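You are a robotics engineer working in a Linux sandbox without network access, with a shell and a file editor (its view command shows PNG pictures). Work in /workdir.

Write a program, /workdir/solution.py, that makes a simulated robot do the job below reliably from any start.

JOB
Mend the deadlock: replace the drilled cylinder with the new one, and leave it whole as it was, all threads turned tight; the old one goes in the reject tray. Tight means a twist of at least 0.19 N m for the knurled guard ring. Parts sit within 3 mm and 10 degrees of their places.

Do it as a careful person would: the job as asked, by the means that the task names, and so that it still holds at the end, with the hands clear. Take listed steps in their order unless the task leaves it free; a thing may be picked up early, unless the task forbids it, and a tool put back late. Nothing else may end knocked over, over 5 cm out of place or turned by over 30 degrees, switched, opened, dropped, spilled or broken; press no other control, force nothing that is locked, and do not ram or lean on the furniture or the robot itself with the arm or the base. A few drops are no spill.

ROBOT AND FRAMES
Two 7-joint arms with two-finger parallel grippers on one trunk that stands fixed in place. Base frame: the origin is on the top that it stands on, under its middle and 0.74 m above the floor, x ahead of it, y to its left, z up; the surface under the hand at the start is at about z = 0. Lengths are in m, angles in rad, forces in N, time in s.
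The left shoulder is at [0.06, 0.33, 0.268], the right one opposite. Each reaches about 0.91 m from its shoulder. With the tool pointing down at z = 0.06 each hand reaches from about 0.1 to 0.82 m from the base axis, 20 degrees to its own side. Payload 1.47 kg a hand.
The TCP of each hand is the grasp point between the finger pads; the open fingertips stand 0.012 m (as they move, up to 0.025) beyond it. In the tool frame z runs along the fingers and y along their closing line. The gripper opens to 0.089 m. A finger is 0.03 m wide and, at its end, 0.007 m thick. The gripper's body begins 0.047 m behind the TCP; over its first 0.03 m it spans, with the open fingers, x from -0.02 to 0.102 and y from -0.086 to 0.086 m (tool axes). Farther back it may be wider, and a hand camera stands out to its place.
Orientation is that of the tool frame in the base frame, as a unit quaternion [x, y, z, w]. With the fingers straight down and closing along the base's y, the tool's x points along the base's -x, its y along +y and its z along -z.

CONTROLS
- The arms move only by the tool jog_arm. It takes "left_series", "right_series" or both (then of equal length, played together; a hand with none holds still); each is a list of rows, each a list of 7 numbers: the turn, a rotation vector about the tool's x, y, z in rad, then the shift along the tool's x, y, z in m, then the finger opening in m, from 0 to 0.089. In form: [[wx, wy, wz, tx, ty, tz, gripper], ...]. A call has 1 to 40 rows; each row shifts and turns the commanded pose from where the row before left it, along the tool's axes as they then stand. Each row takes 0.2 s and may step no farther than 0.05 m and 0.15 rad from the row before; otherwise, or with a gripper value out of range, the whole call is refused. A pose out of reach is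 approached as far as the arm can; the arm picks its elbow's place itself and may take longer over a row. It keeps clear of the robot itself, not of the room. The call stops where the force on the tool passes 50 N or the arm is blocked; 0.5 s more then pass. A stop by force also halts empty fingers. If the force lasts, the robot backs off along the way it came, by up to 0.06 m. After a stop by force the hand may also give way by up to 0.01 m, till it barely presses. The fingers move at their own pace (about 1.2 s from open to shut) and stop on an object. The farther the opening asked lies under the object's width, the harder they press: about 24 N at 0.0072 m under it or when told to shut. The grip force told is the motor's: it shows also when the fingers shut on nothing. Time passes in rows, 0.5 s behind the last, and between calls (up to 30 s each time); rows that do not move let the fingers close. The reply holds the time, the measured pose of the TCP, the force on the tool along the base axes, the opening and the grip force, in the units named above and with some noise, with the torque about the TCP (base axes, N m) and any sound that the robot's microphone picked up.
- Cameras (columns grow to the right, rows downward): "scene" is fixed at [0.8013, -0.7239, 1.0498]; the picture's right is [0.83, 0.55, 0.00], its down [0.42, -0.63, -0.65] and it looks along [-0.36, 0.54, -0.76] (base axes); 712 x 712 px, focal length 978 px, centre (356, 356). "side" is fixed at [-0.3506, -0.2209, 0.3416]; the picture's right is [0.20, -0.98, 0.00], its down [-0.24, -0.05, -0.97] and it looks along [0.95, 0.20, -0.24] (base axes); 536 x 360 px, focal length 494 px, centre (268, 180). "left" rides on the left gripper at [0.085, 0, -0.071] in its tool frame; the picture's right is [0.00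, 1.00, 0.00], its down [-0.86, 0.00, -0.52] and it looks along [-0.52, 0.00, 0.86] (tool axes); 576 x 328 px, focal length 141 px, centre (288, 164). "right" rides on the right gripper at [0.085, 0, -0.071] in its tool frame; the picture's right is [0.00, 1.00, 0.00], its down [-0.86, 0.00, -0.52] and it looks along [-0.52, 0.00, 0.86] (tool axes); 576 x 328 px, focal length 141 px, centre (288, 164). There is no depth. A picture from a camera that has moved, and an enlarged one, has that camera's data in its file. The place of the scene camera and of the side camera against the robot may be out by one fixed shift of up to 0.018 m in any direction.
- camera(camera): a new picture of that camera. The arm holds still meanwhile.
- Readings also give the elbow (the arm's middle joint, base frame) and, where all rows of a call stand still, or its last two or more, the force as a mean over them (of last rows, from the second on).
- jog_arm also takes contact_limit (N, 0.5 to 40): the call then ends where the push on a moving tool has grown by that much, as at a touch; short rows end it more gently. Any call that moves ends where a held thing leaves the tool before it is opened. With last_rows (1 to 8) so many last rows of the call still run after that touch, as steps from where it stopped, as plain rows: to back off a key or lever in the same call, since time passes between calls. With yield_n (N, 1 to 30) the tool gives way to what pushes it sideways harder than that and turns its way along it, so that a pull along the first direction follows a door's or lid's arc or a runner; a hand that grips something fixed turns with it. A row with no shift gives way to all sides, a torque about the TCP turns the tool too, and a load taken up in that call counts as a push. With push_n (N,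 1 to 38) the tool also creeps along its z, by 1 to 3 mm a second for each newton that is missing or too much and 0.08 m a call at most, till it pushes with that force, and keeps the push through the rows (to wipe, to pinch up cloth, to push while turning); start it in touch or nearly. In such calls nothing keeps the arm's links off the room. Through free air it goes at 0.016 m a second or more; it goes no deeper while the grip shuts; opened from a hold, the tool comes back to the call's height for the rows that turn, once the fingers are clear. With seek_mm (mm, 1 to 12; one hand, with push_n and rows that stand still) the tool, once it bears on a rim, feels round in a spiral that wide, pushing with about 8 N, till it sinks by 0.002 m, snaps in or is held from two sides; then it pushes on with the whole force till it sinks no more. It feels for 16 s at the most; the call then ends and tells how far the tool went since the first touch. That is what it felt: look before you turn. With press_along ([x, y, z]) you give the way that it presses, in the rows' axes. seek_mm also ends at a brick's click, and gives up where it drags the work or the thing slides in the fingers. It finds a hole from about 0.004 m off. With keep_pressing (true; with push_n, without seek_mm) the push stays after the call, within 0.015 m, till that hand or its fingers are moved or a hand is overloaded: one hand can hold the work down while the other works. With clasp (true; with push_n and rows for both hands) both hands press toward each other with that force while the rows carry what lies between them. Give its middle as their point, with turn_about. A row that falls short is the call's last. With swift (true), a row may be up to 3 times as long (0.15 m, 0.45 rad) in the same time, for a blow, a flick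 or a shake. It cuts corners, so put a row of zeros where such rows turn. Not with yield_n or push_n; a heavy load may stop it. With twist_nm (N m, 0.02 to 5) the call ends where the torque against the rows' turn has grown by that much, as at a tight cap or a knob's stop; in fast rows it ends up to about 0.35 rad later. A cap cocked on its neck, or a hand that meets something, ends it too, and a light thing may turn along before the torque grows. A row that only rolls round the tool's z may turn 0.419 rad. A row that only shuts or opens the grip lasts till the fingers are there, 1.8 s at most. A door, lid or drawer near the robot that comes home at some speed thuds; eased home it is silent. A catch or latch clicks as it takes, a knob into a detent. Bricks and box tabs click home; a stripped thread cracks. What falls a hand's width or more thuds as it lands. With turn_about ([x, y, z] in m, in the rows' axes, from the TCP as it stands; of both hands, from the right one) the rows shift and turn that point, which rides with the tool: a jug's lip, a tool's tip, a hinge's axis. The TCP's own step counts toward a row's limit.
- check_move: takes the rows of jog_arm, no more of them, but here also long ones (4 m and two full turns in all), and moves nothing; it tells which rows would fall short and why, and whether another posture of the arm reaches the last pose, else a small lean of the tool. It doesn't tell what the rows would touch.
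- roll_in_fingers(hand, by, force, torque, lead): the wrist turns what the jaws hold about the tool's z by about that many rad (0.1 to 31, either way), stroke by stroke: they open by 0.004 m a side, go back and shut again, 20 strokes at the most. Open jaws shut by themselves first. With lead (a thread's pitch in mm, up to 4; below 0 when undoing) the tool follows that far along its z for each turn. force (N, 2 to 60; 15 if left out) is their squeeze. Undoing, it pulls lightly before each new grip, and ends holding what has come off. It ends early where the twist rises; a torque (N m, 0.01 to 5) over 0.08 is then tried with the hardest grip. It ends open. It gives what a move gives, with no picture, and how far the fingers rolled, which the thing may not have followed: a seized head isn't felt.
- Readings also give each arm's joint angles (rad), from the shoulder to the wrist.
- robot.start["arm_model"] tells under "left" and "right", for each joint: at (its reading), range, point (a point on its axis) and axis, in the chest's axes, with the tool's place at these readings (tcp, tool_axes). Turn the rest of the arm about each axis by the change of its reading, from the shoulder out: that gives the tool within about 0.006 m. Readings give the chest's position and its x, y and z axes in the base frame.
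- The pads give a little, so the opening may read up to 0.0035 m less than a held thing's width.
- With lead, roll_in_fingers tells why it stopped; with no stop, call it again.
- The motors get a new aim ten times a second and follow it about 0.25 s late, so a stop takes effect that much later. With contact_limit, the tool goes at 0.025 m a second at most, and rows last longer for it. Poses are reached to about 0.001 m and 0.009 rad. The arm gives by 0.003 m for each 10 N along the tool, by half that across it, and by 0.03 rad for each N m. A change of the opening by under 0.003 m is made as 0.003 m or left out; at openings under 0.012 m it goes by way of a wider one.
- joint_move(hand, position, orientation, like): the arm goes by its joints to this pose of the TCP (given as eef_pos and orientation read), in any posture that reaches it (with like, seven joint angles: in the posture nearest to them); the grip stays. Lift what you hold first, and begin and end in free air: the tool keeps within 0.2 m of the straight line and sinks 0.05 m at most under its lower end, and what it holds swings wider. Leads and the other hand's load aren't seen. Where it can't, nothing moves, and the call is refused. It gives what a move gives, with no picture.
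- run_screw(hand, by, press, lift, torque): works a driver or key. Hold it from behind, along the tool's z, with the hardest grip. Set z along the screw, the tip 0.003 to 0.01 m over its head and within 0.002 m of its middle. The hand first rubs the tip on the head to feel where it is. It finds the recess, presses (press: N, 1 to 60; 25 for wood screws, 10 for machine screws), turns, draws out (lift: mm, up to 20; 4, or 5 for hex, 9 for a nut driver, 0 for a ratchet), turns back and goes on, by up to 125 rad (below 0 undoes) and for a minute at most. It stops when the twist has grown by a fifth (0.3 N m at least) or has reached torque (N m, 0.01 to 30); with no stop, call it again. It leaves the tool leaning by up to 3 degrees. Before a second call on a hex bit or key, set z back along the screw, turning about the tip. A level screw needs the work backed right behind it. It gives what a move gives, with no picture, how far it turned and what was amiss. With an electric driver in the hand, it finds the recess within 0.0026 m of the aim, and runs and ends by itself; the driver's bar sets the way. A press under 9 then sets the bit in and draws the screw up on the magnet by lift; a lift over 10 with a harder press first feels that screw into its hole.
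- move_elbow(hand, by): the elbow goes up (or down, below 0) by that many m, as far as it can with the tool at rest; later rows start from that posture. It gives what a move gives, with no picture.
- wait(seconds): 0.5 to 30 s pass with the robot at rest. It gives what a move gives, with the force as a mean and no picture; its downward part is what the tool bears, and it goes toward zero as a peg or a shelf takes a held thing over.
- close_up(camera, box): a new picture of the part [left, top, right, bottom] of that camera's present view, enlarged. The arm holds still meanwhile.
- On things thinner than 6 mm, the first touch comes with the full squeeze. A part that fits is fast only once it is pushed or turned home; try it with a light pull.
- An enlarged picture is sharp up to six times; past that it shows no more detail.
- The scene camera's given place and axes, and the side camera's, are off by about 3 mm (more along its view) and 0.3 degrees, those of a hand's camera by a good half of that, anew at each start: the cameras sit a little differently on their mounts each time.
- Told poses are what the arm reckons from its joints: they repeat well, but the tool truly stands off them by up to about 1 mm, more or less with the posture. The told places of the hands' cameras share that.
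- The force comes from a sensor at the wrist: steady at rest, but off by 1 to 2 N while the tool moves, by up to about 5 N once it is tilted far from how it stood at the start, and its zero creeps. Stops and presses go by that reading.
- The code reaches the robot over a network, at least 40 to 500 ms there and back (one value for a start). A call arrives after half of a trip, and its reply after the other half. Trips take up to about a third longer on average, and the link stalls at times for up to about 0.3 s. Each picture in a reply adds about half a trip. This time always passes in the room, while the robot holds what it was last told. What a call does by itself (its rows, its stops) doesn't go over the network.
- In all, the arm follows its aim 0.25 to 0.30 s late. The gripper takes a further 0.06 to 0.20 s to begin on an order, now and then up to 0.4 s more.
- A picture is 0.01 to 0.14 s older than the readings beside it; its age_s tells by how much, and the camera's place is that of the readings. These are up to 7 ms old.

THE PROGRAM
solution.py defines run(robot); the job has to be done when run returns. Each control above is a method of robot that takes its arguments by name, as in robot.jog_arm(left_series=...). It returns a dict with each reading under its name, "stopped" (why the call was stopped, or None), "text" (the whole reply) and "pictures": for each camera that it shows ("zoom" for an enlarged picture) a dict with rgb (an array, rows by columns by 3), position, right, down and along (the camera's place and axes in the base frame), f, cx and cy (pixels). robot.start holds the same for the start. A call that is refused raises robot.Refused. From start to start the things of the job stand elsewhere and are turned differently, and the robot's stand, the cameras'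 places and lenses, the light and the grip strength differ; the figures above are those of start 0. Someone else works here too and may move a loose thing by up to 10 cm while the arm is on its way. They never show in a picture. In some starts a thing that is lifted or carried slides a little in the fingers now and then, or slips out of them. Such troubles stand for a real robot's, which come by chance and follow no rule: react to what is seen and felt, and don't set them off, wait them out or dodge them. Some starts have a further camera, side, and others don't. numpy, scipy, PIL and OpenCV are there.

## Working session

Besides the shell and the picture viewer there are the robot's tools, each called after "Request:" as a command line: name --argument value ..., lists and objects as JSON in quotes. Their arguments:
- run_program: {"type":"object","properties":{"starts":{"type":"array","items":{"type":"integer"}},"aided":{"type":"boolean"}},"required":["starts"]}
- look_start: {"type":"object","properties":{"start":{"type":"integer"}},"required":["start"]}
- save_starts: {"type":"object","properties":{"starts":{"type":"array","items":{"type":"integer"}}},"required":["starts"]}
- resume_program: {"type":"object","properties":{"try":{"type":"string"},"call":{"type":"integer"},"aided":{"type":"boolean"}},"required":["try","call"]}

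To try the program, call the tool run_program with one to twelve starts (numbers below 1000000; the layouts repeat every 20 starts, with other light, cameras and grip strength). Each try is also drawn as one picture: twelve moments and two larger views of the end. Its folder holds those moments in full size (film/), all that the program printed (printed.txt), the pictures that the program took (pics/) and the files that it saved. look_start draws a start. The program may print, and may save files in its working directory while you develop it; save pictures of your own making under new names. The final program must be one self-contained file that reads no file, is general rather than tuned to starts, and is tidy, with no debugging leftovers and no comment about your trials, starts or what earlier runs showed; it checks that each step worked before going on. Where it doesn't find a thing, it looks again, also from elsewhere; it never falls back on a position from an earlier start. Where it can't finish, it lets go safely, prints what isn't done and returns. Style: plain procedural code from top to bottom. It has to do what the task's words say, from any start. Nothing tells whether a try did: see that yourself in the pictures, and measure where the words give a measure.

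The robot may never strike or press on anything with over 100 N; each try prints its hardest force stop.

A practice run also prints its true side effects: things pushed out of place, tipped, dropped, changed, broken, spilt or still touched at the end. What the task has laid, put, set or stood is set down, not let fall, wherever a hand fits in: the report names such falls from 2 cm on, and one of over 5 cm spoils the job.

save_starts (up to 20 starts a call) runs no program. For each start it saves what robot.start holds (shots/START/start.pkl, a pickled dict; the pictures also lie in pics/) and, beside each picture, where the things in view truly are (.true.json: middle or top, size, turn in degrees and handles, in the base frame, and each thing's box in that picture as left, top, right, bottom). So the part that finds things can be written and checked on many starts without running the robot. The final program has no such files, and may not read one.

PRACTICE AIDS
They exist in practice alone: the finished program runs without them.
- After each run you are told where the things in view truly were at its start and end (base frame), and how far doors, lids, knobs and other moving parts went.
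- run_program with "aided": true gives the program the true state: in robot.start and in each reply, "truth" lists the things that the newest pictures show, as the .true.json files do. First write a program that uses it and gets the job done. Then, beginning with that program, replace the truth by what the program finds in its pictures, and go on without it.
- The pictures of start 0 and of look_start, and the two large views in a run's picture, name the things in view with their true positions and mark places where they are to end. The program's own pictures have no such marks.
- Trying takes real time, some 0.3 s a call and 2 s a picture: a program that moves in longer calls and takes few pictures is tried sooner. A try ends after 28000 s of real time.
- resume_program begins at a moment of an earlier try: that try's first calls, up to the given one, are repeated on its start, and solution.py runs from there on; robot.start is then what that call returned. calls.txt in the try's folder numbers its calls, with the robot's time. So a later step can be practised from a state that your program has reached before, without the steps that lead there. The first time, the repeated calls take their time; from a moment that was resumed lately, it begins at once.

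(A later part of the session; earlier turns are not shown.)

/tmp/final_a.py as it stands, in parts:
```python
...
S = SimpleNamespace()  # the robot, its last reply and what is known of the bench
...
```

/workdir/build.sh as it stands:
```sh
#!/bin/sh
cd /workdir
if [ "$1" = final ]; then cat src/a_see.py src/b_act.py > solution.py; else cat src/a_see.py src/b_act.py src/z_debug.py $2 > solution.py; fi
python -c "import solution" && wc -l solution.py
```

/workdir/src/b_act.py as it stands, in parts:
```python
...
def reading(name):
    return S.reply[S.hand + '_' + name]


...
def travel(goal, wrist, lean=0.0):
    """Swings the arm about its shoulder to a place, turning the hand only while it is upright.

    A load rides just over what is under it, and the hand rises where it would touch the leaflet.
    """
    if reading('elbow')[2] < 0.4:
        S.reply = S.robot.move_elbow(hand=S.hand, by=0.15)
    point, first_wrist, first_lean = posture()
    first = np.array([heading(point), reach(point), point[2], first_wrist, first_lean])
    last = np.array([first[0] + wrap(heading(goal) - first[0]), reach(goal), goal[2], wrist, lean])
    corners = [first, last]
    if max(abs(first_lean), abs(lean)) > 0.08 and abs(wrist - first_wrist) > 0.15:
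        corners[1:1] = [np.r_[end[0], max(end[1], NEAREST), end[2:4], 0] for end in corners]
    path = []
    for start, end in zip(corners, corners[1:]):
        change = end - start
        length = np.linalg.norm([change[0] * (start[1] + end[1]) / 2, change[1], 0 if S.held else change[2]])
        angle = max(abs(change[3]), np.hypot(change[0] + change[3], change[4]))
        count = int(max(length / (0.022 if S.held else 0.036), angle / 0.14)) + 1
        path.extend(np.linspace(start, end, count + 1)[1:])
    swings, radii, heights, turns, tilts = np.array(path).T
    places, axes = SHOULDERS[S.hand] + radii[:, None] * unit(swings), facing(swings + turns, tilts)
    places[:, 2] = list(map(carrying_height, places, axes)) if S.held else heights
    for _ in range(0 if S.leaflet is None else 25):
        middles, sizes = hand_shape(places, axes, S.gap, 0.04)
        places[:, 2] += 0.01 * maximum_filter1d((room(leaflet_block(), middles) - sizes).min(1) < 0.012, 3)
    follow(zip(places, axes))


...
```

```bash
cd /workdir; for s in 57 52; do echo == $s; grep -E "^Q|move_elbow" runs/024_start$s/log.txt | grep -v dip | cut -c1-150; done
```

```text
== 57
Q   58.0 bench head -1.31 r 0.45 z 0.11 w 2.20 l 0.00 q [0.878, 0.098, 0.435, 2.292, -0.059, 0.766, 2.244] el 0.56
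Q   64.2 lock  head -0.76 r 0.26 z 0.11 w 2.20 l -0.00 q [0.677, -0.574, 0.087, 2.906, 0.072, 0.81, 2.147] el 0.54
Q   66.5 bench head -1.31 r 0.44 z 0.11 w 2.20 l 0.00 q [0.899, 0.091, 0.415, 2.295, -0.054, 0.766, 2.241] el 0.55
Q   77.0 lock  head -0.76 r 0.26 z 0.12 w -1.74 l -0.00 q [0.986, -0.597, -0.253, 2.908, -0.197, 0.819, -1.592] el 0.54
Q   80.0 bench head -1.15 r 0.47 z 0.12 w -1.74 l -0.00 q [1.244, 0.154, -0.094, 2.203, 0.019, 0.787, -1.758] el 0.55
Q   87.4 lock  head -0.76 r 0.26 z 0.11 w -1.74 l 0.01 q [0.991, -0.592, -0.267, 2.911, -0.195, 0.813, -1.599] el 0.54
Q   89.8 bench head -1.20 r 0.46 z 0.11 w -1.92 l 0.01 q [1.309, 0.131, -0.108, 2.232, 0.024, 0.782, -1.944] el 0.55
Q   96.4 lock  head -0.76 r 0.26 z 0.11 w -1.92 l 0.00 q [1.016, -0.588, -0.286, 2.901, -0.215, 0.826, -1.758] el 0.54
Q   99.3 bench head -1.36 r 0.44 z 0.12 w -1.92 l -0.00 q [1.407, 0.059, -0.047, 2.325, 0.003, 0.75, -1.925] el 0.56
Q  106.6 lock  head -0.76 r 0.26 z 0.12 w -2.20 l 0.00 q [1.054, -0.6, -0.332, 2.901, -0.253, 0.834, -2.009] el 0.54
Q  108.7 bench head -0.01 r 0.31 z 0.12 w -2.20 l 0.00 q [0.614, -0.428, -0.634, 2.738, -0.351, 0.78, -1.93] el 0.55
Q  115.0 lock  head -0.76 r 0.26 z 0.11 w -2.21 l 0.00 q [1.056, -0.595, -0.335, 2.901, -0.251, 0.831, -2.018] el 0.54
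Q  120.4 tray  head 0.07 r 0.20 z 0.10 w 0.22 l -0.05 q [-0.054, -0.794, -0.03, 3.063, -0.012, 0.923, 0.222] el 0.51
Q  125.9 lock  head -0.76 r 0.26 z 0.12 w -2.20 l -0.00 q [1.052, -0.595, -0.326, 2.901, -0.253, 0.829, -2.005] el 0.54
Q  128.8 bench head 0.14 r 0.32 z 0.11 w -2.20 l 0.01 q [0.525, -0.41, -0.698, 2.716, -0.361, 0.789, -1.925] el 0.55
Q  136.0 lock  head -0.76 r 0.26 z 0.12 w -2.21 l -0.00 q [1.044, -0.613, -0.325, 2.911, -0.25, 0.833, -2.018] el 0.54
Q  140.7 tray  head 0.06 r 0.20 z 0.10 w -0.26 l -0.05 q [0.042, -0.796, -0.127, 3.063, -0.122, 0.923, -0.164] el 0.51
Q  142.7 lock  head -0.76 r 0.26 z 0.11 w 0.18 l -0.01 q [0.565, -0.579, 0.222, 2.902, 0.157, 0.82, 0.065] el 0.54
Q  146.7 bench head -0.02 r 0.32 z 0.11 w -2.20 l 0.00 q [0.52, -0.387, -0.532, 2.735, -0.274, 0.766, -1.991] el 0.56
Q  152.7 lock  head -0.76 r 0.26 z 0.12 w -2.20 l 0.00 q [0.944, -0.585, -0.208, 2.901, -0.157, 0.827, -2.08] el 0.54
Q  155.5 bench head -0.02 r 0.32 z 0.11 w -2.20 l 0.01 q [0.511, -0.379, -0.518, 2.73, -0.258, 0.766, -2.009] el 0.56
Q  162.6 lock  head -0.76 r 0.26 z 0.11 w -2.20 l 0.00 q [0.96, -0.59, -0.229, 2.909, -0.169, 0.817, -2.072] el 0.54
Q  165.0 bench head 0.15 r 0.32 z 0.12 w -2.21 l -0.00 q [0.417, -0.396, -0.588, 2.724, -0.311, 0.775, -1.967] el 0.56
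Q  176.3 lock  head -0.76 r 0.26 z 0.12 w 2.20 l -0.00 q [0.248, -0.663, 0.572, 2.894, 0.452, 0.88, 1.859] el 0.53
Q  178.5 bench head -1.31 r 0.45 z 0.12 w 2.20 l 0.01 q [0.279, 0.166, 1.044, 2.29, -0.211, 0.782, 2.361] el 0.55
Q  185.1 lock  head -0.76 r 0.26 z 0.12 w 2.21 l -0.00 q [0.222, -0.668, 0.595, 2.889, 0.468, 0.892, 1.847] el 0.53
Q  187.4 bench head -1.37 r 0.44 z 0.11 w 2.20 l 0.00 q [0.257, 0.161, 1.121, 2.313, -0.215, 0.771, 2.36] el 0.55
Q  193.6 lock  head -0.76 r 0.26 z 0.11 w 2.20 l -0.00 q [0.201, -0.679, 0.618, 2.89, 0.494, 0.894, 1.824] el 0.52
Q  195.8 bench head -0.01 r 0.32 z 0.12 w 2.20 l 0.01 q [-0.415, -0.38, 0.452, 2.733, 0.227, 0.768, 2.032] el 0.56
Q  202.1 lock  head -0.76 r 0.26 z 0.12 w 2.20 l -0.00 q [0.175, -0.686, 0.646, 2.883, 0.508, 0.908, 1.81] el 0.52
Q  205.9 bench head 0.07 r 0.32 z 0.12 w -0.04 l -0.00 q [-0.03, -0.346, -0.04, 2.74, -0.01, 0.745, -0.033] el 0.56
Q  212.3 lock  head -0.76 r 0.26 z 0.12 w -0.04 l 0.00 q [0.532, -0.595, 0.258, 2.909, 0.195, 0.82, -0.182] el 0.54
Q  214.4 bench head -0.01 r 0.32 z 0.11 w -0.04 l -0.01 q [0.017, -0.332, -0.005, 2.735, 0.0, 0.747, -0.04] el 0.56
Q  220.5 lock  head -0.76 r 0.26 z 0.12 w -0.04 l -0.00 q [0.531, -0.593, 0.26, 2.906, 0.192, 0.824, -0.182] el 0.54
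Q  225.7 bench head 0.14 r 0.32 z 0.11 w 2.21 l 0.00 q [-0.522, -0.347, 0.396, 2.723, 0.195, 0.756, 2.056] el 0.56
Q  238.0 lock  head -0.76 r 0.26 z 0.12 w -2.20 l 0.00 q [0.887, -0.579, -0.145, 2.906, -0.108, 0.812, -2.117] el 0.54
Q  240.4 bench head 0.06 r 0.34 z 0.11 w -2.20 l 0.01 q [0.428, -0.281, -0.504, 2.655, -0.194, 0.749, -2.054] el 0.56
Q  246.6 lock  head -0.76 r 0.26 z 0.11 w -2.20 l -0.00 q [0.876, -0.567, -0.126, 2.904, -0.101, 0.81, -2.115] el 0.54
Q  249.6 bench head -1.25 r 0.45 z 0.12 w -2.20 l 0.00 q [1.166, 0.096, 0.086, 2.272, -0.003, 0.768, -2.199] el 0.55
Q  256.8 lock  head -0.76 r 0.26 z 0.11 w -2.20 l -0.00 q [0.874, -0.583, -0.133, 2.916, -0.099, 0.801, -2.124] el 0.54
Q  260.7 bench head -1.21 r 0.46 z 0.12 w -0.23 l 0.00 q [0.944, 0.131, 0.265, 2.238, -0.054, 0.778, -0.194] el 0.55
Q  267.3 lock  head -0.76 r 0.26 z 0.12 w -0.23 l 0.00 q [0.723, -0.586, 0.038, 2.916, 0.035, 0.81, -0.257] el 0.54
Q  269.8 tray  head 0.06 r 0.21 z 0.10 w 0.15 l -0.05 q [0.026, -0.792, -0.117, 3.056, -0.099, 0.927, 0.218] el 0.51
Q  272.9 lock  head -0.76 r 0.26 z 0.11 w -0.24 l -0.00 q [0.71, -0.574, 0.056, 2.909, 0.04, 0.808, -0.267] el 0.54
Q  275.7 bench head 0.06 r 0.32 z 0.12 w -0.23 l 0.00 q [0.171, -0.356, -0.246, 2.744, -0.124, 0.745, -0.14] el 0.56
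Q  282.8 lock  head -0.76 r 0.26 z 0.11 w -0.23 l 0.00 q [0.71, -0.579, 0.058, 2.913, 0.04, 0.805, -0.262] el 0.54
Q  285.0 bench head -1.20 r 0.46 z 0.11 w -0.23 l -0.00 q [0.915, 0.14, 0.291, 2.229, -0.054, 0.784, -0.188] el 0.55
Q  291.2 lock  head -0.76 r 0.26 z 0.11 w -0.23 l 0.00 q [0.717, -0.576, 0.047, 2.911, 0.038, 0.801, -0.26] el 0.54
Q  293.6 bench head 0.14 r 0.32 z 0.12 w -0.23 l 0.00 q [0.127, -0.347, -0.284, 2.731, -0.141, 0.75, -0.127] el 0.56
Q  300.1 lock  head -0.76 r 0.26 z 0.12 w 0.11 l 0.00 q [0.661, -0.581, 0.108, 2.908, 0.082, 0.813, 0.049] el 0.54
Q  303.1 bench head -1.20 r 0.46 z 0.12 w 0.12 l 0.00 q [0.848, 0.134, 0.358, 2.239, -0.061, 0.775, 0.159] el 0.55
Q  310.5 lock  head -0.76 r 0.26 z 0.11 w 0.11 l 0.00 q [0.663, -0.578, 0.106, 2.913, 0.084, 0.805, 0.045] el 0.54
Q  312.7 bench head -1.20 r 0.46 z 0.11 w 0.12 l -0.01 q [0.848, 0.147, 0.36, 2.224, -0.072, 0.791, 0.171] el 0.55
Q  319.8 lock  head -0.76 r 0.26 z 0.12 w 0.11 l 0.00 q [0.658, -0.579, 0.113, 2.906, 0.089, 0.81, 0.045] el 0.54
Q  322.2 bench head 0.15 r 0.32 z 0.12 w 0.11 l 0.00 q [0.056, -0.342, -0.209, 2.731, -0.106, 0.75, 0.199] el 0.56
Q  328.9 lock  head -0.76 r 0.26 z 0.12 w 0.11 l 0.00 q [0.653, -0.579, 0.12, 2.908, 0.086, 0.81, 0.047] el 0.54
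Q  331.9 bench head -1.31 r 0.45 z 0.12 w 0.11 l 0.01 q [0.887, 0.084, 0.421, 2.3, -0.049, 0.761, 0.15] el 0.56
Q  339.1 lock  head -0.75 r 0.26 z 0.12 w 0.11 l 0.00 q [0.651, -0.578, 0.113, 2.908, 0.091, 0.806, 0.037] el 0.54
Q  342.1 bench head -1.36 r 0.44 z 0.11 w 0.11 l -0.01 q [0.911, 0.082, 0.454, 2.311, -0.047, 0.766, 0.147] el 0.56
Q  349.2 lock  head -0.76 r 0.26 z 0.11 w 0.11 l 0.00 q [0.646, -0.578, 0.127, 2.913, 0.098, 0.801, 0.04] el 0.54
Q  351.6 bench head 0.14 r 0.32 z 0.12 w 0.12 l -0.01 q [0.047, -0.335, -0.197, 2.726, -0.098, 0.752, 0.19] el 0.56
Q  358.2 lock  head -0.76 r 0.26 z 0.12 w 0.11 l 0.00 q [0.641, -0.581, 0.129, 2.904, 0.099, 0.817, 0.035] el 0.54
Q  360.6 bench head -1.20 r 0.46 z 0.11 w 0.12 l -0.00 q [0.822, 0.138, 0.386, 2.238, -0.072, 0.78, 0.169] el 0.55
Q  366.8 lock  head -0.76 r 0.26 z 0.12 w 0.12 l 0.00 q [0.642, -0.586, 0.129, 2.911, 0.101, 0.812, 0.042] el 0.54
Q  369.2 bench head -1.21 r 0.46 z 0.11 w 0.56 l -0.00 q [0.775, 0.143, 0.436, 2.236, -0.086, 0.782, 0.628] el 0.55
Q  375.4 lock  head -0.76 r 0.26 z 0.11 w 0.57 l -0.00 q [0.579, -0.588, 0.204, 2.911, 0.157, 0.817, 0.447] el 0.54
Q  378.3 bench head 0.14 r 0.32 z 0.12 w -0.97 l 0.00 q [0.293, -0.372, -0.457, 2.73, -0.229, 0.759, -0.798] el 0.56
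Q  385.0 lock  head -0.76 r 0.26 z 0.12 w -0.98 l -0.00 q [0.85, -0.576, -0.101, 2.906, -0.079, 0.813, -0.915] el 0.54
Q  388.0 bench head -1.31 r 0.45 z 0.12 w -0.98 l 0.00 q [1.15, 0.079, 0.155, 2.302, -0.017, 0.756, -0.962] el 0.56
Q  395.2 lock  head -0.76 r 0.26 z 0.11 w -0.97 l 0.00 q [0.85, -0.579, -0.105, 2.913, -0.073, 0.808, -0.915] el 0.54
== 52
Q   38.5 bench head -0.99 r 0.31 z 0.12 w 2.19 l -0.00 q [0.88, -0.386, 0.119, 2.773, 0.072, 0.754, 2.138] el 0.56
Q   45.0 lock  head -0.40 r 0.21 z 0.11 w 2.20 l 0.00 q [0.464, -0.887, -0.077, 3.065, -0.073, 0.967, 2.258] el 0.49
Q   47.3 bench head -1.17 r 0.36 z 0.12 w 2.20 l 0.01 q [0.911, -0.188, 0.267, 2.594, 0.068, 0.738, 2.149] el 0.57
Q   53.9 lock  head -0.40 r 0.21 z 0.11 w 2.20 l 0.00 q [0.461, -0.878, -0.073, 3.061, -0.068, 0.96, 2.246] el 0.50
Q   56.2 bench head -1.11 r 0.31 z 0.11 w 1.88 l 0.00 q [1.005, -0.347, 0.108, 2.745, 0.052, 0.745, 1.845] el 0.56
Q   62.2 lock  head -0.40 r 0.21 z 0.12 w 1.88 l -0.00 q [0.508, -0.89, -0.136, 3.063, -0.127, 0.97, 1.974] el 0.49
Q   65.3 bench head -1.05 r 0.38 z 0.11 w 1.88 l 0.00 q [0.939, -0.113, 0.108, 2.525, 0.019, 0.73, 1.864] el 0.56
Q   72.5 lock  head -0.40 r 0.21 z 0.11 w 1.88 l 0.00 q [0.515, -0.901, -0.138, 3.068, -0.136, 0.97, 1.984] el 0.49
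Q   75.4 bench head -1.13 r 0.34 z 0.12 w 1.88 l 0.00 q [1.028, -0.269, 0.11, 2.672, 0.04, 0.738, 1.847] el 0.56
Q   82.5 lock  head -0.40 r 0.21 z 0.11 w 1.88 l -0.00 q [0.52, -0.878, -0.15, 3.058, -0.138, 0.965, 1.979] el 0.49
Q   85.8 tray  head 0.56 r 0.23 z 0.10 w 0.09 l -0.05 q [0.169, -0.84, -0.84, 2.93, -0.691, 1.028, 0.614] el 0.49
Q   91.3 lock  head -0.41 r 0.21 z 0.12 w -2.20 l -0.00 q [1.18, -1.225, -0.876, 3.005, -0.845, 1.316, -1.534] el 0.40
  92.7   move_elbow {'hand': 'left', 'by': 0.15} [-0.0921, 0.4649, 0.4858] None
Q   95.4 bench head -1.04 r 0.33 z 0.11 w -2.21 l 0.00 q [1.201, -0.311, -0.173, 2.71, -0.073, 0.74, -2.152] el 0.56
Q  102.2 lock  head -0.40 r 0.21 z 0.11 w -2.20 l 0.01 q [0.642, -0.904, -0.318, 3.058, -0.29, 0.988, -1.995] el 0.49
Q  109.2 bench head -1.14 r 0.34 z 0.12 w 2.20 l 0.00 q [0.237, -0.417, 0.923, 2.648, 0.456, 0.812, 1.855] el 0.55
Q  115.6 lock  head -0.40 r 0.21 z 0.11 w 2.20 l 0.00 q [0.014, -0.944, 0.478, 3.042, 0.447, 1.035, 1.871] el 0.48
Q  117.5 bench head -1.00 r 0.30 z 0.12 w 2.20 l 0.00 q [0.241, -0.529, 0.801, 2.752, 0.503, 0.843, 1.815] el 0.54
Q  123.6 lock  head -0.40 r 0.21 z 0.11 w 2.21 l -0.00 q [0.016, -0.949, 0.469, 3.047, 0.447, 1.04, 1.868] el 0.48
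Q  127.0 bench head -1.00 r 0.30 z 0.11 w 1.08 l 0.00 q [0.482, -0.436, 0.548, 2.765, 0.312, 0.787, 0.84] el 0.55
Q  133.0 lock  head -0.40 r 0.21 z 0.11 w 1.08 l 0.00 q [0.192, -0.913, 0.269, 3.063, 0.253, 0.988, 0.895] el 0.49
Q  135.4 bench head -1.11 r 0.37 z 0.12 w 1.08 l -0.00 q [0.436, -0.188, 0.675, 2.557, 0.178, 0.74, 0.941] el 0.56
Q  143.3 lock  head -0.40 r 0.21 z 0.11 w -0.84 l 0.00 q [0.431, -0.897, -0.038, 3.072, -0.035, 0.962, -0.815] el 0.49
Q  145.6 bench head -1.05 r 0.38 z 0.12 w -0.84 l -0.00 q [0.826, -0.113, 0.225, 2.519, 0.038, 0.738, -0.869] el 0.56
Q  155.9 lock  head -0.40 r 0.21 z 0.12 w 2.21 l 0.00 q [0.072, -0.951, 0.417, 3.058, 0.393, 1.023, 1.92] el 0.48
Q  158.0 bench head -1.11 r 0.31 z 0.12 w 2.20 l 0.00 q [0.361, -0.469, 0.78, 2.724, 0.454, 0.82, 1.85] el 0.55
Q  164.2 lock  head -0.40 r 0.21 z 0.12 w 2.20 l -0.00 q [0.065, -0.937, 0.419, 3.053, 0.396, 1.018, 1.904] el 0.48
Q  166.3 bench head -1.04 r 0.33 z 0.11 w 2.20 l 0.00 q [0.271, -0.41, 0.796, 2.688, 0.408, 0.798, 1.89] el 0.55
Q  172.5 lock  head -0.40 r 0.21 z 0.11 w 2.20 l -0.00 q [0.061, -0.946, 0.424, 3.056, 0.403, 1.019, 1.897] el 0.48
Q  175.6 bench head -1.05 r 0.38 z 0.11 w 2.20 l 0.01 q [0.127, -0.18, 0.925, 2.515, 0.204, 0.749, 2.044] el 0.56
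Q  182.1 lock  head -0.41 r 0.21 z 0.11 w 1.82 l -0.00 q [0.101, -0.925, 0.379, 3.053, 0.358, 1.012, 1.557] el 0.48
Q  185.9 tray  head 0.55 r 0.23 z 0.10 w 0.22 l -0.05 q [-0.354, -0.632, -0.251, 2.971, -0.178, 0.848, 0.342] el 0.54
Q  189.0 lock  head -0.41 r 0.21 z 0.11 w 1.82 l 0.01 q [0.11, -0.932, 0.377, 3.058, 0.351, 1.007, 1.564] el 0.48
Q  192.1 tray  head 0.56 r 0.23 z 0.10 w 0.24 l -0.05 q [-0.356, -0.63, -0.257, 2.971, -0.18, 0.843, 0.356] el 0.54
Q  197.8 lock  head -0.40 r 0.21 z 0.11 w -2.20 l -0.00 q [0.771, -0.942, -0.456, 3.047, -0.429, 1.03, -1.878] el 0.48
Q  200.4 bench head -1.10 r 0.31 z 0.12 w -2.20 l 0.01 q [1.421, -0.372, -0.339, 2.744, -0.162, 0.756, -2.084] el 0.56
Q  212.2 lock  head -0.40 r 0.21 z 0.12 w 1.18 l 0.00 q [0.291, -0.902, 0.141, 3.067, 0.134, 0.976, 1.082] el 0.49
Q  214.6 bench head -1.17 r 0.36 z 0.11 w 1.18 l -0.00 q [0.651, -0.204, 0.525, 2.59, 0.15, 0.74, 1.063] el 0.56
Q  222.1 lock  head -0.40 r 0.21 z 0.11 w 2.21 l -0.00 q [0.152, -0.916, 0.314, 3.063, 0.3, 0.99, 1.983] el 0.49
Q  225.9 tray  head 0.55 r 0.24 z 0.10 w 0.02 l -0.05 q [-0.166, -0.663, -0.456, 2.955, -0.354, 0.885, 0.288] el 0.53
Q  229.8 lock  head -0.40 r 0.21 z 0.11 w 2.21 l 0.00 q [0.154, -0.908, 0.318, 3.056, 0.295, 0.991, 1.988] el 0.49
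Q  232.9 bench head -1.11 r 0.37 z 0.11 w 2.20 l -0.00 q [0.36, -0.209, 0.756, 2.566, 0.211, 0.735, 2.037] el 0.56
Q  239.3 lock  head -0.40 r 0.21 z 0.12 w 2.21 l 0.00 q [0.154, -0.929, 0.319, 3.063, 0.3, 0.997, 1.988] el 0.48
Q  241.1 bench head -1.11 r 0.31 z 0.11 w 2.20 l 0.00 q [0.469, -0.428, 0.672, 2.73, 0.37, 0.792, 1.92] el 0.55
Q  253.1 lock  head -0.40 r 0.21 z 0.11 w -2.20 l -0.00 q [0.806, -0.969, -0.499, 3.049, -0.473, 1.051, -1.841] el 0.47
Q  260.2 bench head -1.04 r 0.33 z 0.11 w 2.20 l -0.00 q [0.421, -0.368, 0.637, 2.697, 0.323, 0.773, 1.948] el 0.56
Q  266.1 lock  head -0.40 r 0.21 z 0.12 w 2.20 l 0.00 q [0.168, -0.916, 0.304, 3.058, 0.281, 0.993, 1.993] el 0.49
Q  269.2 bench head -1.16 r 0.36 z 0.12 w 2.20 l -0.00 q [0.428, -0.248, 0.744, 2.592, 0.25, 0.749, 2.011] el 0.56
Q  275.8 lock  head -0.40 r 0.21 z 0.12 w 2.20 l -0.00 q [0.161, -0.918, 0.302, 3.061, 0.283, 0.993, 1.99] el 0.49
Q  278.1 bench head -1.11 r 0.37 z 0.12 w 2.20 l 0.00 q [0.37, -0.199, 0.745, 2.555, 0.197, 0.745, 2.053] el 0.56
Q  284.9 lock  head -0.40 r 0.21 z 0.11 w 2.20 l 0.00 q [0.161, -0.915, 0.307, 3.061, 0.288, 0.99, 1.988] el 0.49
Q  286.8 bench head -1.00 r 0.31 z 0.12 w 2.20 l 0.00 q [0.426, -0.452, 0.602, 2.759, 0.354, 0.798, 1.932] el 0.55
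Q  293.2 lock  head -0.40 r 0.21 z 0.11 w 2.20 l -0.00 q [0.157, -0.915, 0.307, 3.061, 0.295, 0.99, 1.979] el 0.49
Q  295.1 bench head -1.11 r 0.31 z 0.12 w 2.20 l 0.00 q [0.478, -0.428, 0.66, 2.731, 0.365, 0.789, 1.922] el 0.55
Q  301.3 lock  head -0.40 r 0.21 z 0.12 w 2.21 l 0.00 q [0.155, -0.922, 0.311, 3.058, 0.293, 1.004, 1.991] el 0.48
Q  303.6 bench head -1.05 r 0.38 z 0.11 w 2.20 l 0.01 q [0.3, -0.141, 0.756, 2.513, 0.136, 0.742, 2.1] el 0.56
Q  310.4 lock  head -0.40 r 0.21 z 0.11 w 2.20 l -0.01 q [0.152, -0.925, 0.309, 3.063, 0.298, 0.997, 1.977] el 0.48
Q  312.2 bench head -1.00 r 0.30 z 0.11 w 2.20 l 0.01 q [0.414, -0.449, 0.616, 2.758, 0.358, 0.803, 1.927] el 0.55
Q  318.3 lock  head -0.40 r 0.21 z 0.12 w 2.20 l 0.01 q [0.152, -0.915, 0.316, 3.056, 0.291, 0.998, 1.99] el 0.49
Q  320.2 bench head -1.11 r 0.31 z 0.12 w 2.20 l 0.00 q [0.475, -0.429, 0.667, 2.728, 0.365, 0.796, 1.922] el 0.55
Q  326.5 lock  head -0.40 r 0.21 z 0.11 w 2.20 l -0.00 q [0.15, -0.925, 0.316, 3.063, 0.302, 1.0, 1.977] el 0.48
Q  328.8 bench head -1.17 r 0.36 z 0.11 w 2.20 l 0.01 q [0.4, -0.246, 0.784, 2.585, 0.246, 0.752, 2.016] el 0.56
Q  335.1 lock  head -0.40 r 0.21 z 0.11 w 2.20 l 0.00 q [0.143, -0.922, 0.323, 3.06, 0.305, 0.998, 1.974] el 0.48
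Q  342.8 bench head -1.14 r 0.34 z 0.12 w -1.93 l 0.01 q [1.318, -0.264, -0.185, 2.665, -0.065, 0.744, -1.883] el 0.56
Q  350.3 lock  head -0.40 r 0.21 z 0.11 w -1.93 l 0.00 q [0.7, -0.922, -0.379, 3.056, -0.356, 1.0, -1.674] el 0.48
Q  353.3 bench head -1.23 r 0.35 z 0.12 w -0.89 l -0.00 q [1.157, -0.22, 0.075, 2.63, 0.023, 0.728, -0.902] el 0.56
Q  360.7 lock  head -0.40 r 0.21 z 0.11 w -0.89 l -0.00 q [0.571, -0.892, -0.215, 3.06, -0.202, 0.974, -0.74] el 0.49
Q  364.6 tray  head 0.56 r 0.23 z 0.10 w 0.32 l -0.05 q [-0.347, -0.642, -0.271, 2.974, -0.19, 0.846, 0.452] el 0.53
Q  368.4 lock  head -0.40 r 0.21 z 0.12 w -0.88 l -0.00 q [0.579, -0.901, -0.22, 3.061, -0.209, 0.983, -0.73] el 0.49
Q  370.7 bench head -1.14 r 0.34 z 0.12 w -0.88 l -0.00 q [1.133, -0.264, 0.009, 2.672, 0.002, 0.735, -0.883] el 0.56
Q  377.2 lock  head -0.40 r 0.21 z 0.11 w -0.88 l 0.00 q [0.574, -0.899, -0.225, 3.067, -0.208, 0.97, -0.737] el 0.49
```

```bash
cd /workdir; for s in 42 48; do echo == $s; grep -E "^Q|move_elbow" runs/024_start$s/log.txt | grep -v dip | sed -E 's/.*(lock|bench|tray|FAIL) +head.* r ([0-9.]+) z.* w ([-0-9.]+) l.*q \[([-0-9.]+), ([-0-9.]+), ([-0-9.]+),.*el (.*)/\1 r\2 w\3 q2 \5 q3 \6 el \7;/' | tr '\n' ' ' | fold -w 220; echo; done
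```

```text
== 42
bench r0.35 w2.20 q2 -0.272 q3 -0.618 el 0.56; lock r0.25 w-2.19 q2 -0.686 q3 0.487 el 0.52; bench r0.36 w2.20 q2 -0.215 q3 -0.532 el 0.56; lock r0.25 w2.20 q2 -0.632 q3 -0.216 el 0.53; bench r0.40 w-2.20 q2 -0.059 q3 0.
195 el 0.56; lock r0.25 w-2.20 q2 -0.651 q3 0.342 el 0.53; bench r0.41 w2.20 q2 -0.033 q3 -0.538 el 0.56; lock r0.25 w2.20 q2 -0.632 q3 -0.218 el 0.53; bench r0.38 w2.20 q2 -0.145 q3 -0.55 el 0.56; lock r0.25 w2.20 q2 -0
.63 q3 -0.227 el 0.53; bench r0.30 w-2.21 q2 -0.412 q3 0.311 el 0.56; lock r0.25 w-2.20 q2 -0.723 q3 0.576 el 0.52; tray r0.28 w0.21 q2 -0.419 q3 0.422 el 0.56; lock r0.25 w2.21 q2 -0.637 q3 -0.279 el 0.53; bench r0.40 w
2.20 q2 -0.073 q3 -0.572 el 0.56; lock r0.25 w2.19 q2 -0.637 q3 -0.271 el 0.53; bench r0.30 w-2.20 q2 -0.387 q3 0.253 el 0.56; lock r0.25 w-2.20 q2 -0.696 q3 0.524 el 0.52; bench r0.36 w-2.20 q2 -0.202 q3 0.363 el 0.56; 
lock r0.25 w-2.20 q2 -0.688 q3 0.532 el 0.52; bench r0.33 w-2.20 q2 -0.307 q3 0.272 el 0.56; lock r0.25 w-2.20 q2 -0.689 q3 0.527 el 0.52; bench r0.40 w-2.20 q2 -0.051 q3 0.405 el 0.56; lock r0.25 w-2.20 q2 -0.702 q3 0.5
48 el 0.52; bench r0.40 w-2.20 q2 -0.044 q3 0.447 el 0.56; lock r0.25 w-2.20 q2 -0.698 q3 0.567 el 0.52; bench r0.32 w-2.20 q2 -0.363 q3 0.36 el 0.56; lock r0.25 w-2.20 q2 -0.702 q3 0.565 el 0.52; tray r0.28 w0.18 q2 -0.
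421 q3 0.415 el 0.56; lock r0.25 w-2.20 q2 -0.703 q3 0.564 el 0.52; tray r0.28 w0.16 q2 -0.428 q3 0.417 el 0.56; lock r0.25 w2.20 q2 -0.648 q3 -0.29 el 0.53; bench r0.35 w-2.20 q2 -0.223 q3 0.14 el 0.56; lock r0.25 w-2.2
0 q2 -0.661 q3 0.421 el 0.53; bench r0.32 w-2.20 q2 -0.339 q3 0.178 el 0.56; lock r0.25 w2.20 q2 -0.648 q3 -0.363 el 0.53; bench r0.36 w2.20 q2 -0.23 q3 -0.775 el 0.56; lock r0.25 w0.10 q2 -0.614 q3 -0.016 el 0.54; bench
 r0.30 w0.14 q2 -0.41 q3 -0.37 el 0.56; lock r0.25 w0.15 q2 -0.63 q3 -0.03 el 0.54; bench r0.40 w0.14 q2 -0.054 q3 -0.255 el 0.56; lock r0.25 w0.15 q2 -0.628 q3 -0.04 el 0.54; bench r0.40 w0.14 q2 -0.059 q3 -0.286 el 0.5
6; lock r0.25 w0.14 q2 -0.616 q3 -0.037 el 0.54; bench r0.43 w0.14 q2 0.03 q3 -0.318 el 0.56; lock r0.25 w-2.21 q2 -0.632 q3 0.218 el 0.53; bench r0.36 w-2.20 q2 -0.183 q3 -0.021 el 0.57; lock r0.25 w-2.20 q2 -0.641 q3 0
.222 el 0.53; bench r0.34 w-2.20 q2 -0.246 q3 -0.051 el 0.56; lock r0.25 w-2.19 q2 -0.639 q3 0.227 el 0.53; bench r0.34 w-2.20 q2 -0.251 q3 -0.031 el 0.57; lock r0.25 w-2.19 q2 -0.639 q3 0.239 el 0.53; bench r0.38 w-2.21
 q2 -0.11 q3 0.007 el 0.56; lock r0.25 w-2.20 q2 -0.632 q3 0.236 el 0.54; tray r0.28 w-0.33 q2 -0.4 q3 0.147 el 0.56; lock r0.25 w2.20 q2 -0.726 q3 -0.607 el 0.52; bench r0.38 w-2.20 q2 -0.127 q3 -0.18 el 0.56; lock r0.2
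5 w-2.20 q2 -0.625 q3 0.063 el 0.54; bench r0.34 w-2.20 q2 -0.253 q3 -0.25 el 0.56; lock r0.25 w-2.20 q2 -0.618 q3 0.038 el 0.54; bench r0.38 w2.19 q2 -0.323 q3 -1.227 el 0.55; lock r0.25 w-2.19 q2 -0.623 q3 0.073 el 0.5
4; bench r0.32 w-1.05 q2 -0.374 q3 -0.468 el 0.56; lock r0.25 w-2.20 q2 -0.618 q3 0.073 el 0.54; bench r0.36 w-2.20 q2 -0.187 q3 -0.202 el 0.56; lock r0.25 w-2.19 q2 -0.627 q3 0.079 el 0.54; bench r0.35 w-2.20 q2 -0.227 
q3 -0.255 el 0.56; lock r0.25 w1.05 q2 -0.682 q3 -0.459 el 0.53; bench r0.43 w1.04 q2 0.04 q3 -0.901 el 0.56; lock r0.25 w1.05 q2 -0.682 q3 -0.489 el 0.52; 
== 48
bench r0.43 w2.21 q2 0.024 q3 0.468 el 0.56; lock r0.30 w2.20 q2 -0.473 q3 0.538 el 0.55; bench r0.34 w-2.20 q2 -0.648 q3 1.185 el 0.51; lock r0.30 w-2.20 q2 -0.911 q3 1.14 el 0.47; bench r0.37 w-2.20 q2 -0.913 q3 1.37 e
l 0.46; lock r0.30 w-2.21 q2 -0.906 q3 1.133 el 0.47; bench r0.41 w-2.20 q2 -0.658 q3 1.503 el 0.50; lock r0.30 w-2.20 q2 -0.883 q3 1.136 el 0.47; bench r0.32 w-2.20 q2 -0.674 q3 1.129 el 0.51; lock r0.30 w-2.20 q2 -0.90
1 q3 1.134 el 0.47; bench r0.34 w-2.20 q2 -0.62 q3 1.168 el 0.52; lock r0.30 w2.21 q2 -0.463 q3 0.485 el 0.55; tray r0.26 w0.33 q2 -0.86 q3 1.019 el 0.48; lock r0.30 w2.20 q2 -0.463 q3 0.499 el 0.55; bench r0.49 w2.20 q2
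 0.232 q3 0.33 el 0.54; lock r0.30 w2.20 q2 -0.473 q3 0.536 el 0.55; bench r0.32 w2.20 q2 -0.319 q3 0.241 el 0.56; lock r0.30 w2.20 q2 -0.466 q3 0.525 el 0.55; tray r0.25 w-0.29 q2 -0.963 q3 1.072 el 0.46; lock r0.30 w2.
20 q2 -0.466 q3 0.538 el 0.55; bench r0.49 w2.20 q2 0.218 q3 0.393 el 0.54; lock r0.30 w2.19 q2 -0.476 q3 0.564 el 0.55; bench r0.34 w-0.68 q2 -0.384 q3 0.883 el 0.55; lock r0.30 w2.21 q2 -0.468 q3 0.534 el 0.55; bench r
0.41 w2.20 q2 -0.033 q3 0.407 el 0.56; lock r0.30 w2.20 q2 -0.469 q3 0.539 el 0.55; bench r0.41 w2.20 q2 -0.031 q3 0.41 el 0.56; lock r0.30 w2.21 q2 -0.483 q3 0.552 el 0.55; bench r0.49 w-2.20 q2 0.283 q3 0.747 el 0.54; 
lock r0.30 w-2.20 q2 -0.572 q3 0.81 el 0.53; tray r0.25 w0.01 q2 -0.581 q3 0.546 el 0.54; lock r0.30 w-2.20 q2 -0.559 q3 0.789 el 0.54; bench r0.46 w-2.20 q2 0.201 q3 0.836 el 0.55; lock r0.30 w-2.21 q2 -0.59 q3 0.838 el
 0.53; bench r0.46 w-2.20 q2 0.199 q3 0.918 el 0.55; lock r0.30 w-2.20 q2 -0.602 q3 0.864 el 0.53; bench r0.33 w-0.41 q2 -0.291 q3 0.344 el 0.56; lock r0.30 w2.20 q2 -0.417 q3 0.143 el 0.56; bench r0.34 w2.20 q2 -0.272 q
3 -0.185 el 0.56; lock r0.30 w2.19 q2 -0.419 q3 0.157 el 0.56; bench r0.46 w2.21 q2 0.143 q3 -0.059 el 0.55; lock r0.30 w2.20 q2 -0.429 q3 0.169 el 0.56; bench r0.46 w2.20 q2 0.141 q3 -0.035 el 0.55; lock r0.30 w2.20 q2 
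-0.419 q3 0.157 el 0.56; bench r0.46 w2.19 q2 0.117 q3 -0.028 el 0.55; lock r0.30 w2.21 q2 -0.422 q3 0.178 el 0.56; bench r0.49 w2.20 q2 0.206 q3 -0.016 el 0.54; lock r0.30 w2.20 q2 -0.421 q3 0.166 el 0.56; bench r0.31 w
2.19 q2 -0.361 q3 -0.098 el 0.56; lock r0.30 w2.20 q2 -0.422 q3 0.159 el 0.56; bench r0.43 w2.20 q2 0.045 q3 -0.03 el 0.56; lock r0.30 w2.20 q2 -0.419 q3 0.18 el 0.56; bench r0.31 w2.21 q2 -0.37 q3 -0.124 el 0.56; lock r
0.30 w2.20 q2 -0.421 q3 0.147 el 0.56; bench r0.49 w2.20 q2 0.202 q3 -0.047 el 0.54; lock r0.30 w2.20 q2 -0.422 q3 0.187 el 0.56; bench r0.32 w2.20 q2 -0.318 q3 -0.145 el 0.56; lock r0.30 w2.19 q2 -0.41 q3 0.155 el 0.56;
 bench r0.43 w-2.20 q2 0.028 q3 0.433 el 0.56; lock r0.30 w2.20 q2 -0.417 q3 0.119 el 0.56; bench r0.32 w-2.02 q2 -0.4 q3 0.564 el 0.55; lock r0.30 w-2.01 q2 -0.576 q3 0.819 el 0.53; bench r0.32 w-2.01 q2 -0.37 q3 0.593 
el 0.56; lock r0.30 w-2.20 q2 -0.59 q3 0.853 el 0.53; bench r0.43 w-2.20 q2 0.075 q3 0.963 el 0.56; lock r0.30 w-2.20 q2 -0.604 q3 0.864 el 0.53; bench r0.34 w-2.20 q2 -0.333 q3 0.696 el 0.56; lock r0.30 w-2.20 q2 -0.604
 q3 0.873 el 0.53; bench r0.33 w-2.20 q2 -0.382 q3 0.757 el 0.55; lock r0.30 w-2.21 q2 -0.607 q3 0.894 el 0.53; 
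```

```bash
cd /workdir; python3 - <<'E'
p='src/b_act.py'
s=open(p).read()
old='''    A load rides just over what is under it, and the hand rises where it would touch the leaflet.
    """
    if reading('elbow')[2] < 0.4:
        S.reply = S.robot.move_elbow(hand=S.hand, by=0.15)
'''
new='''    The elbow is put back on top first, before the upper arm can roll over. A load rides just over what is
    under it, and the hand rises where it would touch the leaflet.
    """
    if abs(reading('joint angles')[2]) > 0.4:
        S.reply = S.robot.move_elbow(hand=S.hand, by=0.15)
'''
assert old in s
open(p,'w').write(s.replace(old,new))
E
./build.sh dev dev/x_elb.py; awk '{printf "%s:%s:%s ", $1,$2,substr($4,1,3)} END{print ""}' runs/017_start52/calls.txt | fold -w 200
```

```text
1288 solution.py
1:4.7:jog 2:4.8:cam 3:8.5:jog 4:8.6:cam 5:12.6:jog 6:12.7:cam 7:18.8:jog 8:18.9:clo 9:23.0:jog 10:23.1:clo 11:26.9:jog 12:27.0:clo 13:29.3:jog 14:29.4:clo 15:31.8:jog 16:31.9:clo 17:35.1:jog 18:37.6:j
og 19:38.9:jog 20:44.3:jog 21:45.4:jog 22:46.7:jog 23:50.0:jog 24:51.0:jog 25:52.4:jog 26:57.9:jog 27:59.0:jog 28:60.2:jog 29:63.5:jog 30:64.3:jog 31:65.8:jog 32:71.3:jog 33:72.3:jog 34:73.6:jog 35:77
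.0:jog 36:77.9:jog 37:79.3:jog 38:84.9:jog 39:85.8:jog 40:88.0:jog 41:90.5:jog 42:90.6:clo 43:93.9:jog 44:95.2:jog 45:96.8:jog 46:98.4:jog 47:99.4:jog 48:100.9:jog 49:100.9:clo 50:103.0:jog 51:103.1:c
lo 52:104.7:jog 53:107.0:jog 54:108.3:jog 55:110.3:jog 56:112.7:jog 57:112.8:clo 58:116.3:jog 59:117.6:jog 60:119.2:jog 61:120.3:jog 62:121.7:jog 63:121.8:clo 64:123.8:jog 65:123.9:clo 66:125.5:jog 67
:127.8:jog 68:129.2:jog 69:131.4:jog 70:134.7:jog 71:134.8:cam 72:135.3:clo 73:138.5:jog 74:139.7:jog 75:141.1:jog 76:142.7:jog 77:142.8:clo 78:143.2:cam 79:147.0:jog 80:147.0:clo 81:148.8:jog 82:152.
1:jog 83:153.5:jog 84:154.8:jog 85:161.8:jog 86:161.8:clo 87:163.5:jog 88:165.8:jog 89:167.0:jog 90:168.1:jog 91:169.5:mov 92:171.0:jog 93:171.1:clo 94:174.3:jog 95:174.4:clo 96:177.2:jog 97:181.5:jog
 98:183.0:jog 99:184.2:jog 100:186.5:jog 101:186.6:clo 102:188.3:jog 103:190.5:jog 104:192.0:jog 105:193.0:jog 106:194.5:jog 107:194.5:clo 108:197.8:jog 109:197.9:clo 110:199.8:jog 111:205.1:jog 112:2
06.5:jog 113:207.8:jog 114:210.2:jog 115:210.3:clo 116:212.1:jog 117:214.2:jog 118:231.7:jog 119:233.3:jog 120:234.6:jog 121:235.8:jog 122:236.7:jog 123:238.0:jog 124:238.0:clo 125:241.0:jog 126:243.5
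:jog 127:244.9:jog 128:252.7:jog 129:253.9:jog 130:257.2:jog 131:258.0:jog 132:259.5:jog 133:267.2:jog 134:268.9:jog 135:272.1:jog 136:273.0:jog 137:274.4:jog 138:282.1:jog 139:283.7:jog 140:287.0:jog
 141:287.8:jog 142:289.3:jog 143:296.5:jog 144:297.8:jog 145:300.6:jog 146:301.5:jog 147:302.9:jog 148:303.8:jog 149:304.6:jog 150:305.4:jog 151:306.5:jog 152:307.3:jog 153:308.2:jog 154:309.0:jog 155
:309.9:jog 156:310.7:jog 157:311.6:jog 158:312.4:jog 159:313.2:jog 160:314.5:jog 161:315.8:jog 162:316.8:jog 163:316.9:clo 164:318.1:jog 165:319.9:jog 
```

Request:
run_program --starts '[57,52,42,48]' --aided true

```text
start 57: the program ran to its end; ended at 414 s after 177 calls; force stops 0; side effects: none; picture: runs/025_start57/film.png
truly, at the start (base frame, m): new cylinder middle [0.194, -0.009, 0.02], turned 96.0 degrees; knurled guard ring middle [0.25, 0.15, 0.059], turned -90.0 degrees; drilled cylinder middle [0.248, 0.15, 0.05], turned -90.0 degrees; door scrap top [0.245, 0.35, 0.004], turned -90.0 degrees; leaflet middle [0.548, 0.266, 0.133], turned -108.0 degrees; reject tray middle [0.245, 0.35, 0.015], turned -90.0 degrees
truly, at the end (base frame, m): new cylinder middle [0.194, -0.009, 0.02], turned 96.0 degrees; knurled guard ring middle [0.25, 0.15, 0.059], turned -90.0 degrees; drilled cylinder middle [0.248, 0.15, 0.05], turned -90.0 degrees; door scrap top [0.245, 0.35, 0.004], turned -90.0 degrees; reject tray middle [0.245, 0.35, 0.015], turned -90.0 degrees; leaflet middle [0.548, 0.266, 0.133], turned -108.0 degrees

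start 52: the program ran to its end; ended at 402 s after 169 calls; force stops 0; side effects: none; picture: runs/025_start52/film.png
truly, at the start (base frame, m): new cylinder middle [0.12, 0.077, 0.02], turned 102.0 degrees; knurled guard ring middle [0.25, 0.25, 0.059], turned -90.0 degrees; drilled cylinder middle [0.249, 0.25, 0.05], turned -90.0 degrees; door scrap top [0.245, 0.45, 0.004], turned -90.0 degrees; leaflet middle [0.5, 0.298, 0.133], turned -70.0 degrees; reject tray middle [0.245, 0.45, 0.015], turned -90.0 degrees
truly, at the end (base frame, m): new cylinder middle [0.12, 0.077, 0.02], turned 102.0 degrees; knurled guard ring middle [0.25, 0.25, 0.059], turned -90.0 degrees; drilled cylinder middle [0.249, 0.25, 0.05], turned -90.0 degrees; door scrap top [0.245, 0.45, 0.004], turned -90.0 degrees; reject tray middle [0.245, 0.45, 0.015], turned -90.0 degrees; leaflet middle [0.5, 0.298, 0.133], turned -70.0 degrees

start 42: the program ran to its end; ended at 470 s after 174 calls; force stops 0; side effects: none; picture: runs/025_start42/film.png
truly, at the start (base frame, m): new cylinder middle [0.36, -0.333, 0.02], turned -19.0 degrees; knurled guard ring middle [0.283, -0.212, 0.059], turned -45.0 degrees; drilled cylinder middle [0.282, -0.213, 0.05], turned -45.0 degrees; door scrap top [0.138, -0.074, 0.004], turned -45.0 degrees; leaflet middle [0.453, -0.082, 0.133], turned -48.0 degrees; reject tray middle [0.138, -0.074, 0.015], turned -45.0 degrees
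truly, at the end (base frame, m): new cylinder middle [0.36, -0.333, 0.02], turned -19.0 degrees; knurled guard ring middle [0.283, -0.212, 0.059], turned -45.0 degrees; drilled cylinder middle [0.282, -0.213, 0.05], turned -45.0 degrees; door scrap top [0.138, -0.074, 0.004], turned -45.0 degrees; leaflet middle [0.453, -0.082, 0.133], turned -48.0 degrees; reject tray middle [0.138, -0.074, 0.015], turned -45.0 degrees

start 48: the program ran to its end; ended at 408 s after 168 calls; force stops 0; side effects: none; picture: runs/025_start48/film.png
truly, at the start (base frame, m): new cylinder middle [0.432, -0.526, 0.02], turned -61.0 degrees; knurled guard ring middle [0.354, -0.283, 0.059], turned -45.0 degrees; drilled cylinder middle [0.353, -0.284, 0.05], turned -45.0 degrees; door scrap top [0.209, -0.145, 0.004], turned -45.0 degrees; leaflet middle [0.568, -0.174, 0.133], turned -62.0 degrees; reject tray middle [0.209, -0.145, 0.015], turned -45.0 degrees
truly, at the end (base frame, m): new cylinder middle [0.432, -0.526, 0.02], turned -61.0 degrees; knurled guard ring middle [0.354, -0.283, 0.059], turned -45.0 degrees; drilled cylinder middle [0.353, -0.284, 0.05], turned -45.0 degrees; door scrap top [0.209, -0.145, 0.004], turned -45.0 degrees; reject tray middle [0.209, -0.145, 0.015], turned -45.0 degrees; leaflet middle [0.568, -0.174, 0.133], turned -62.0 degrees
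```

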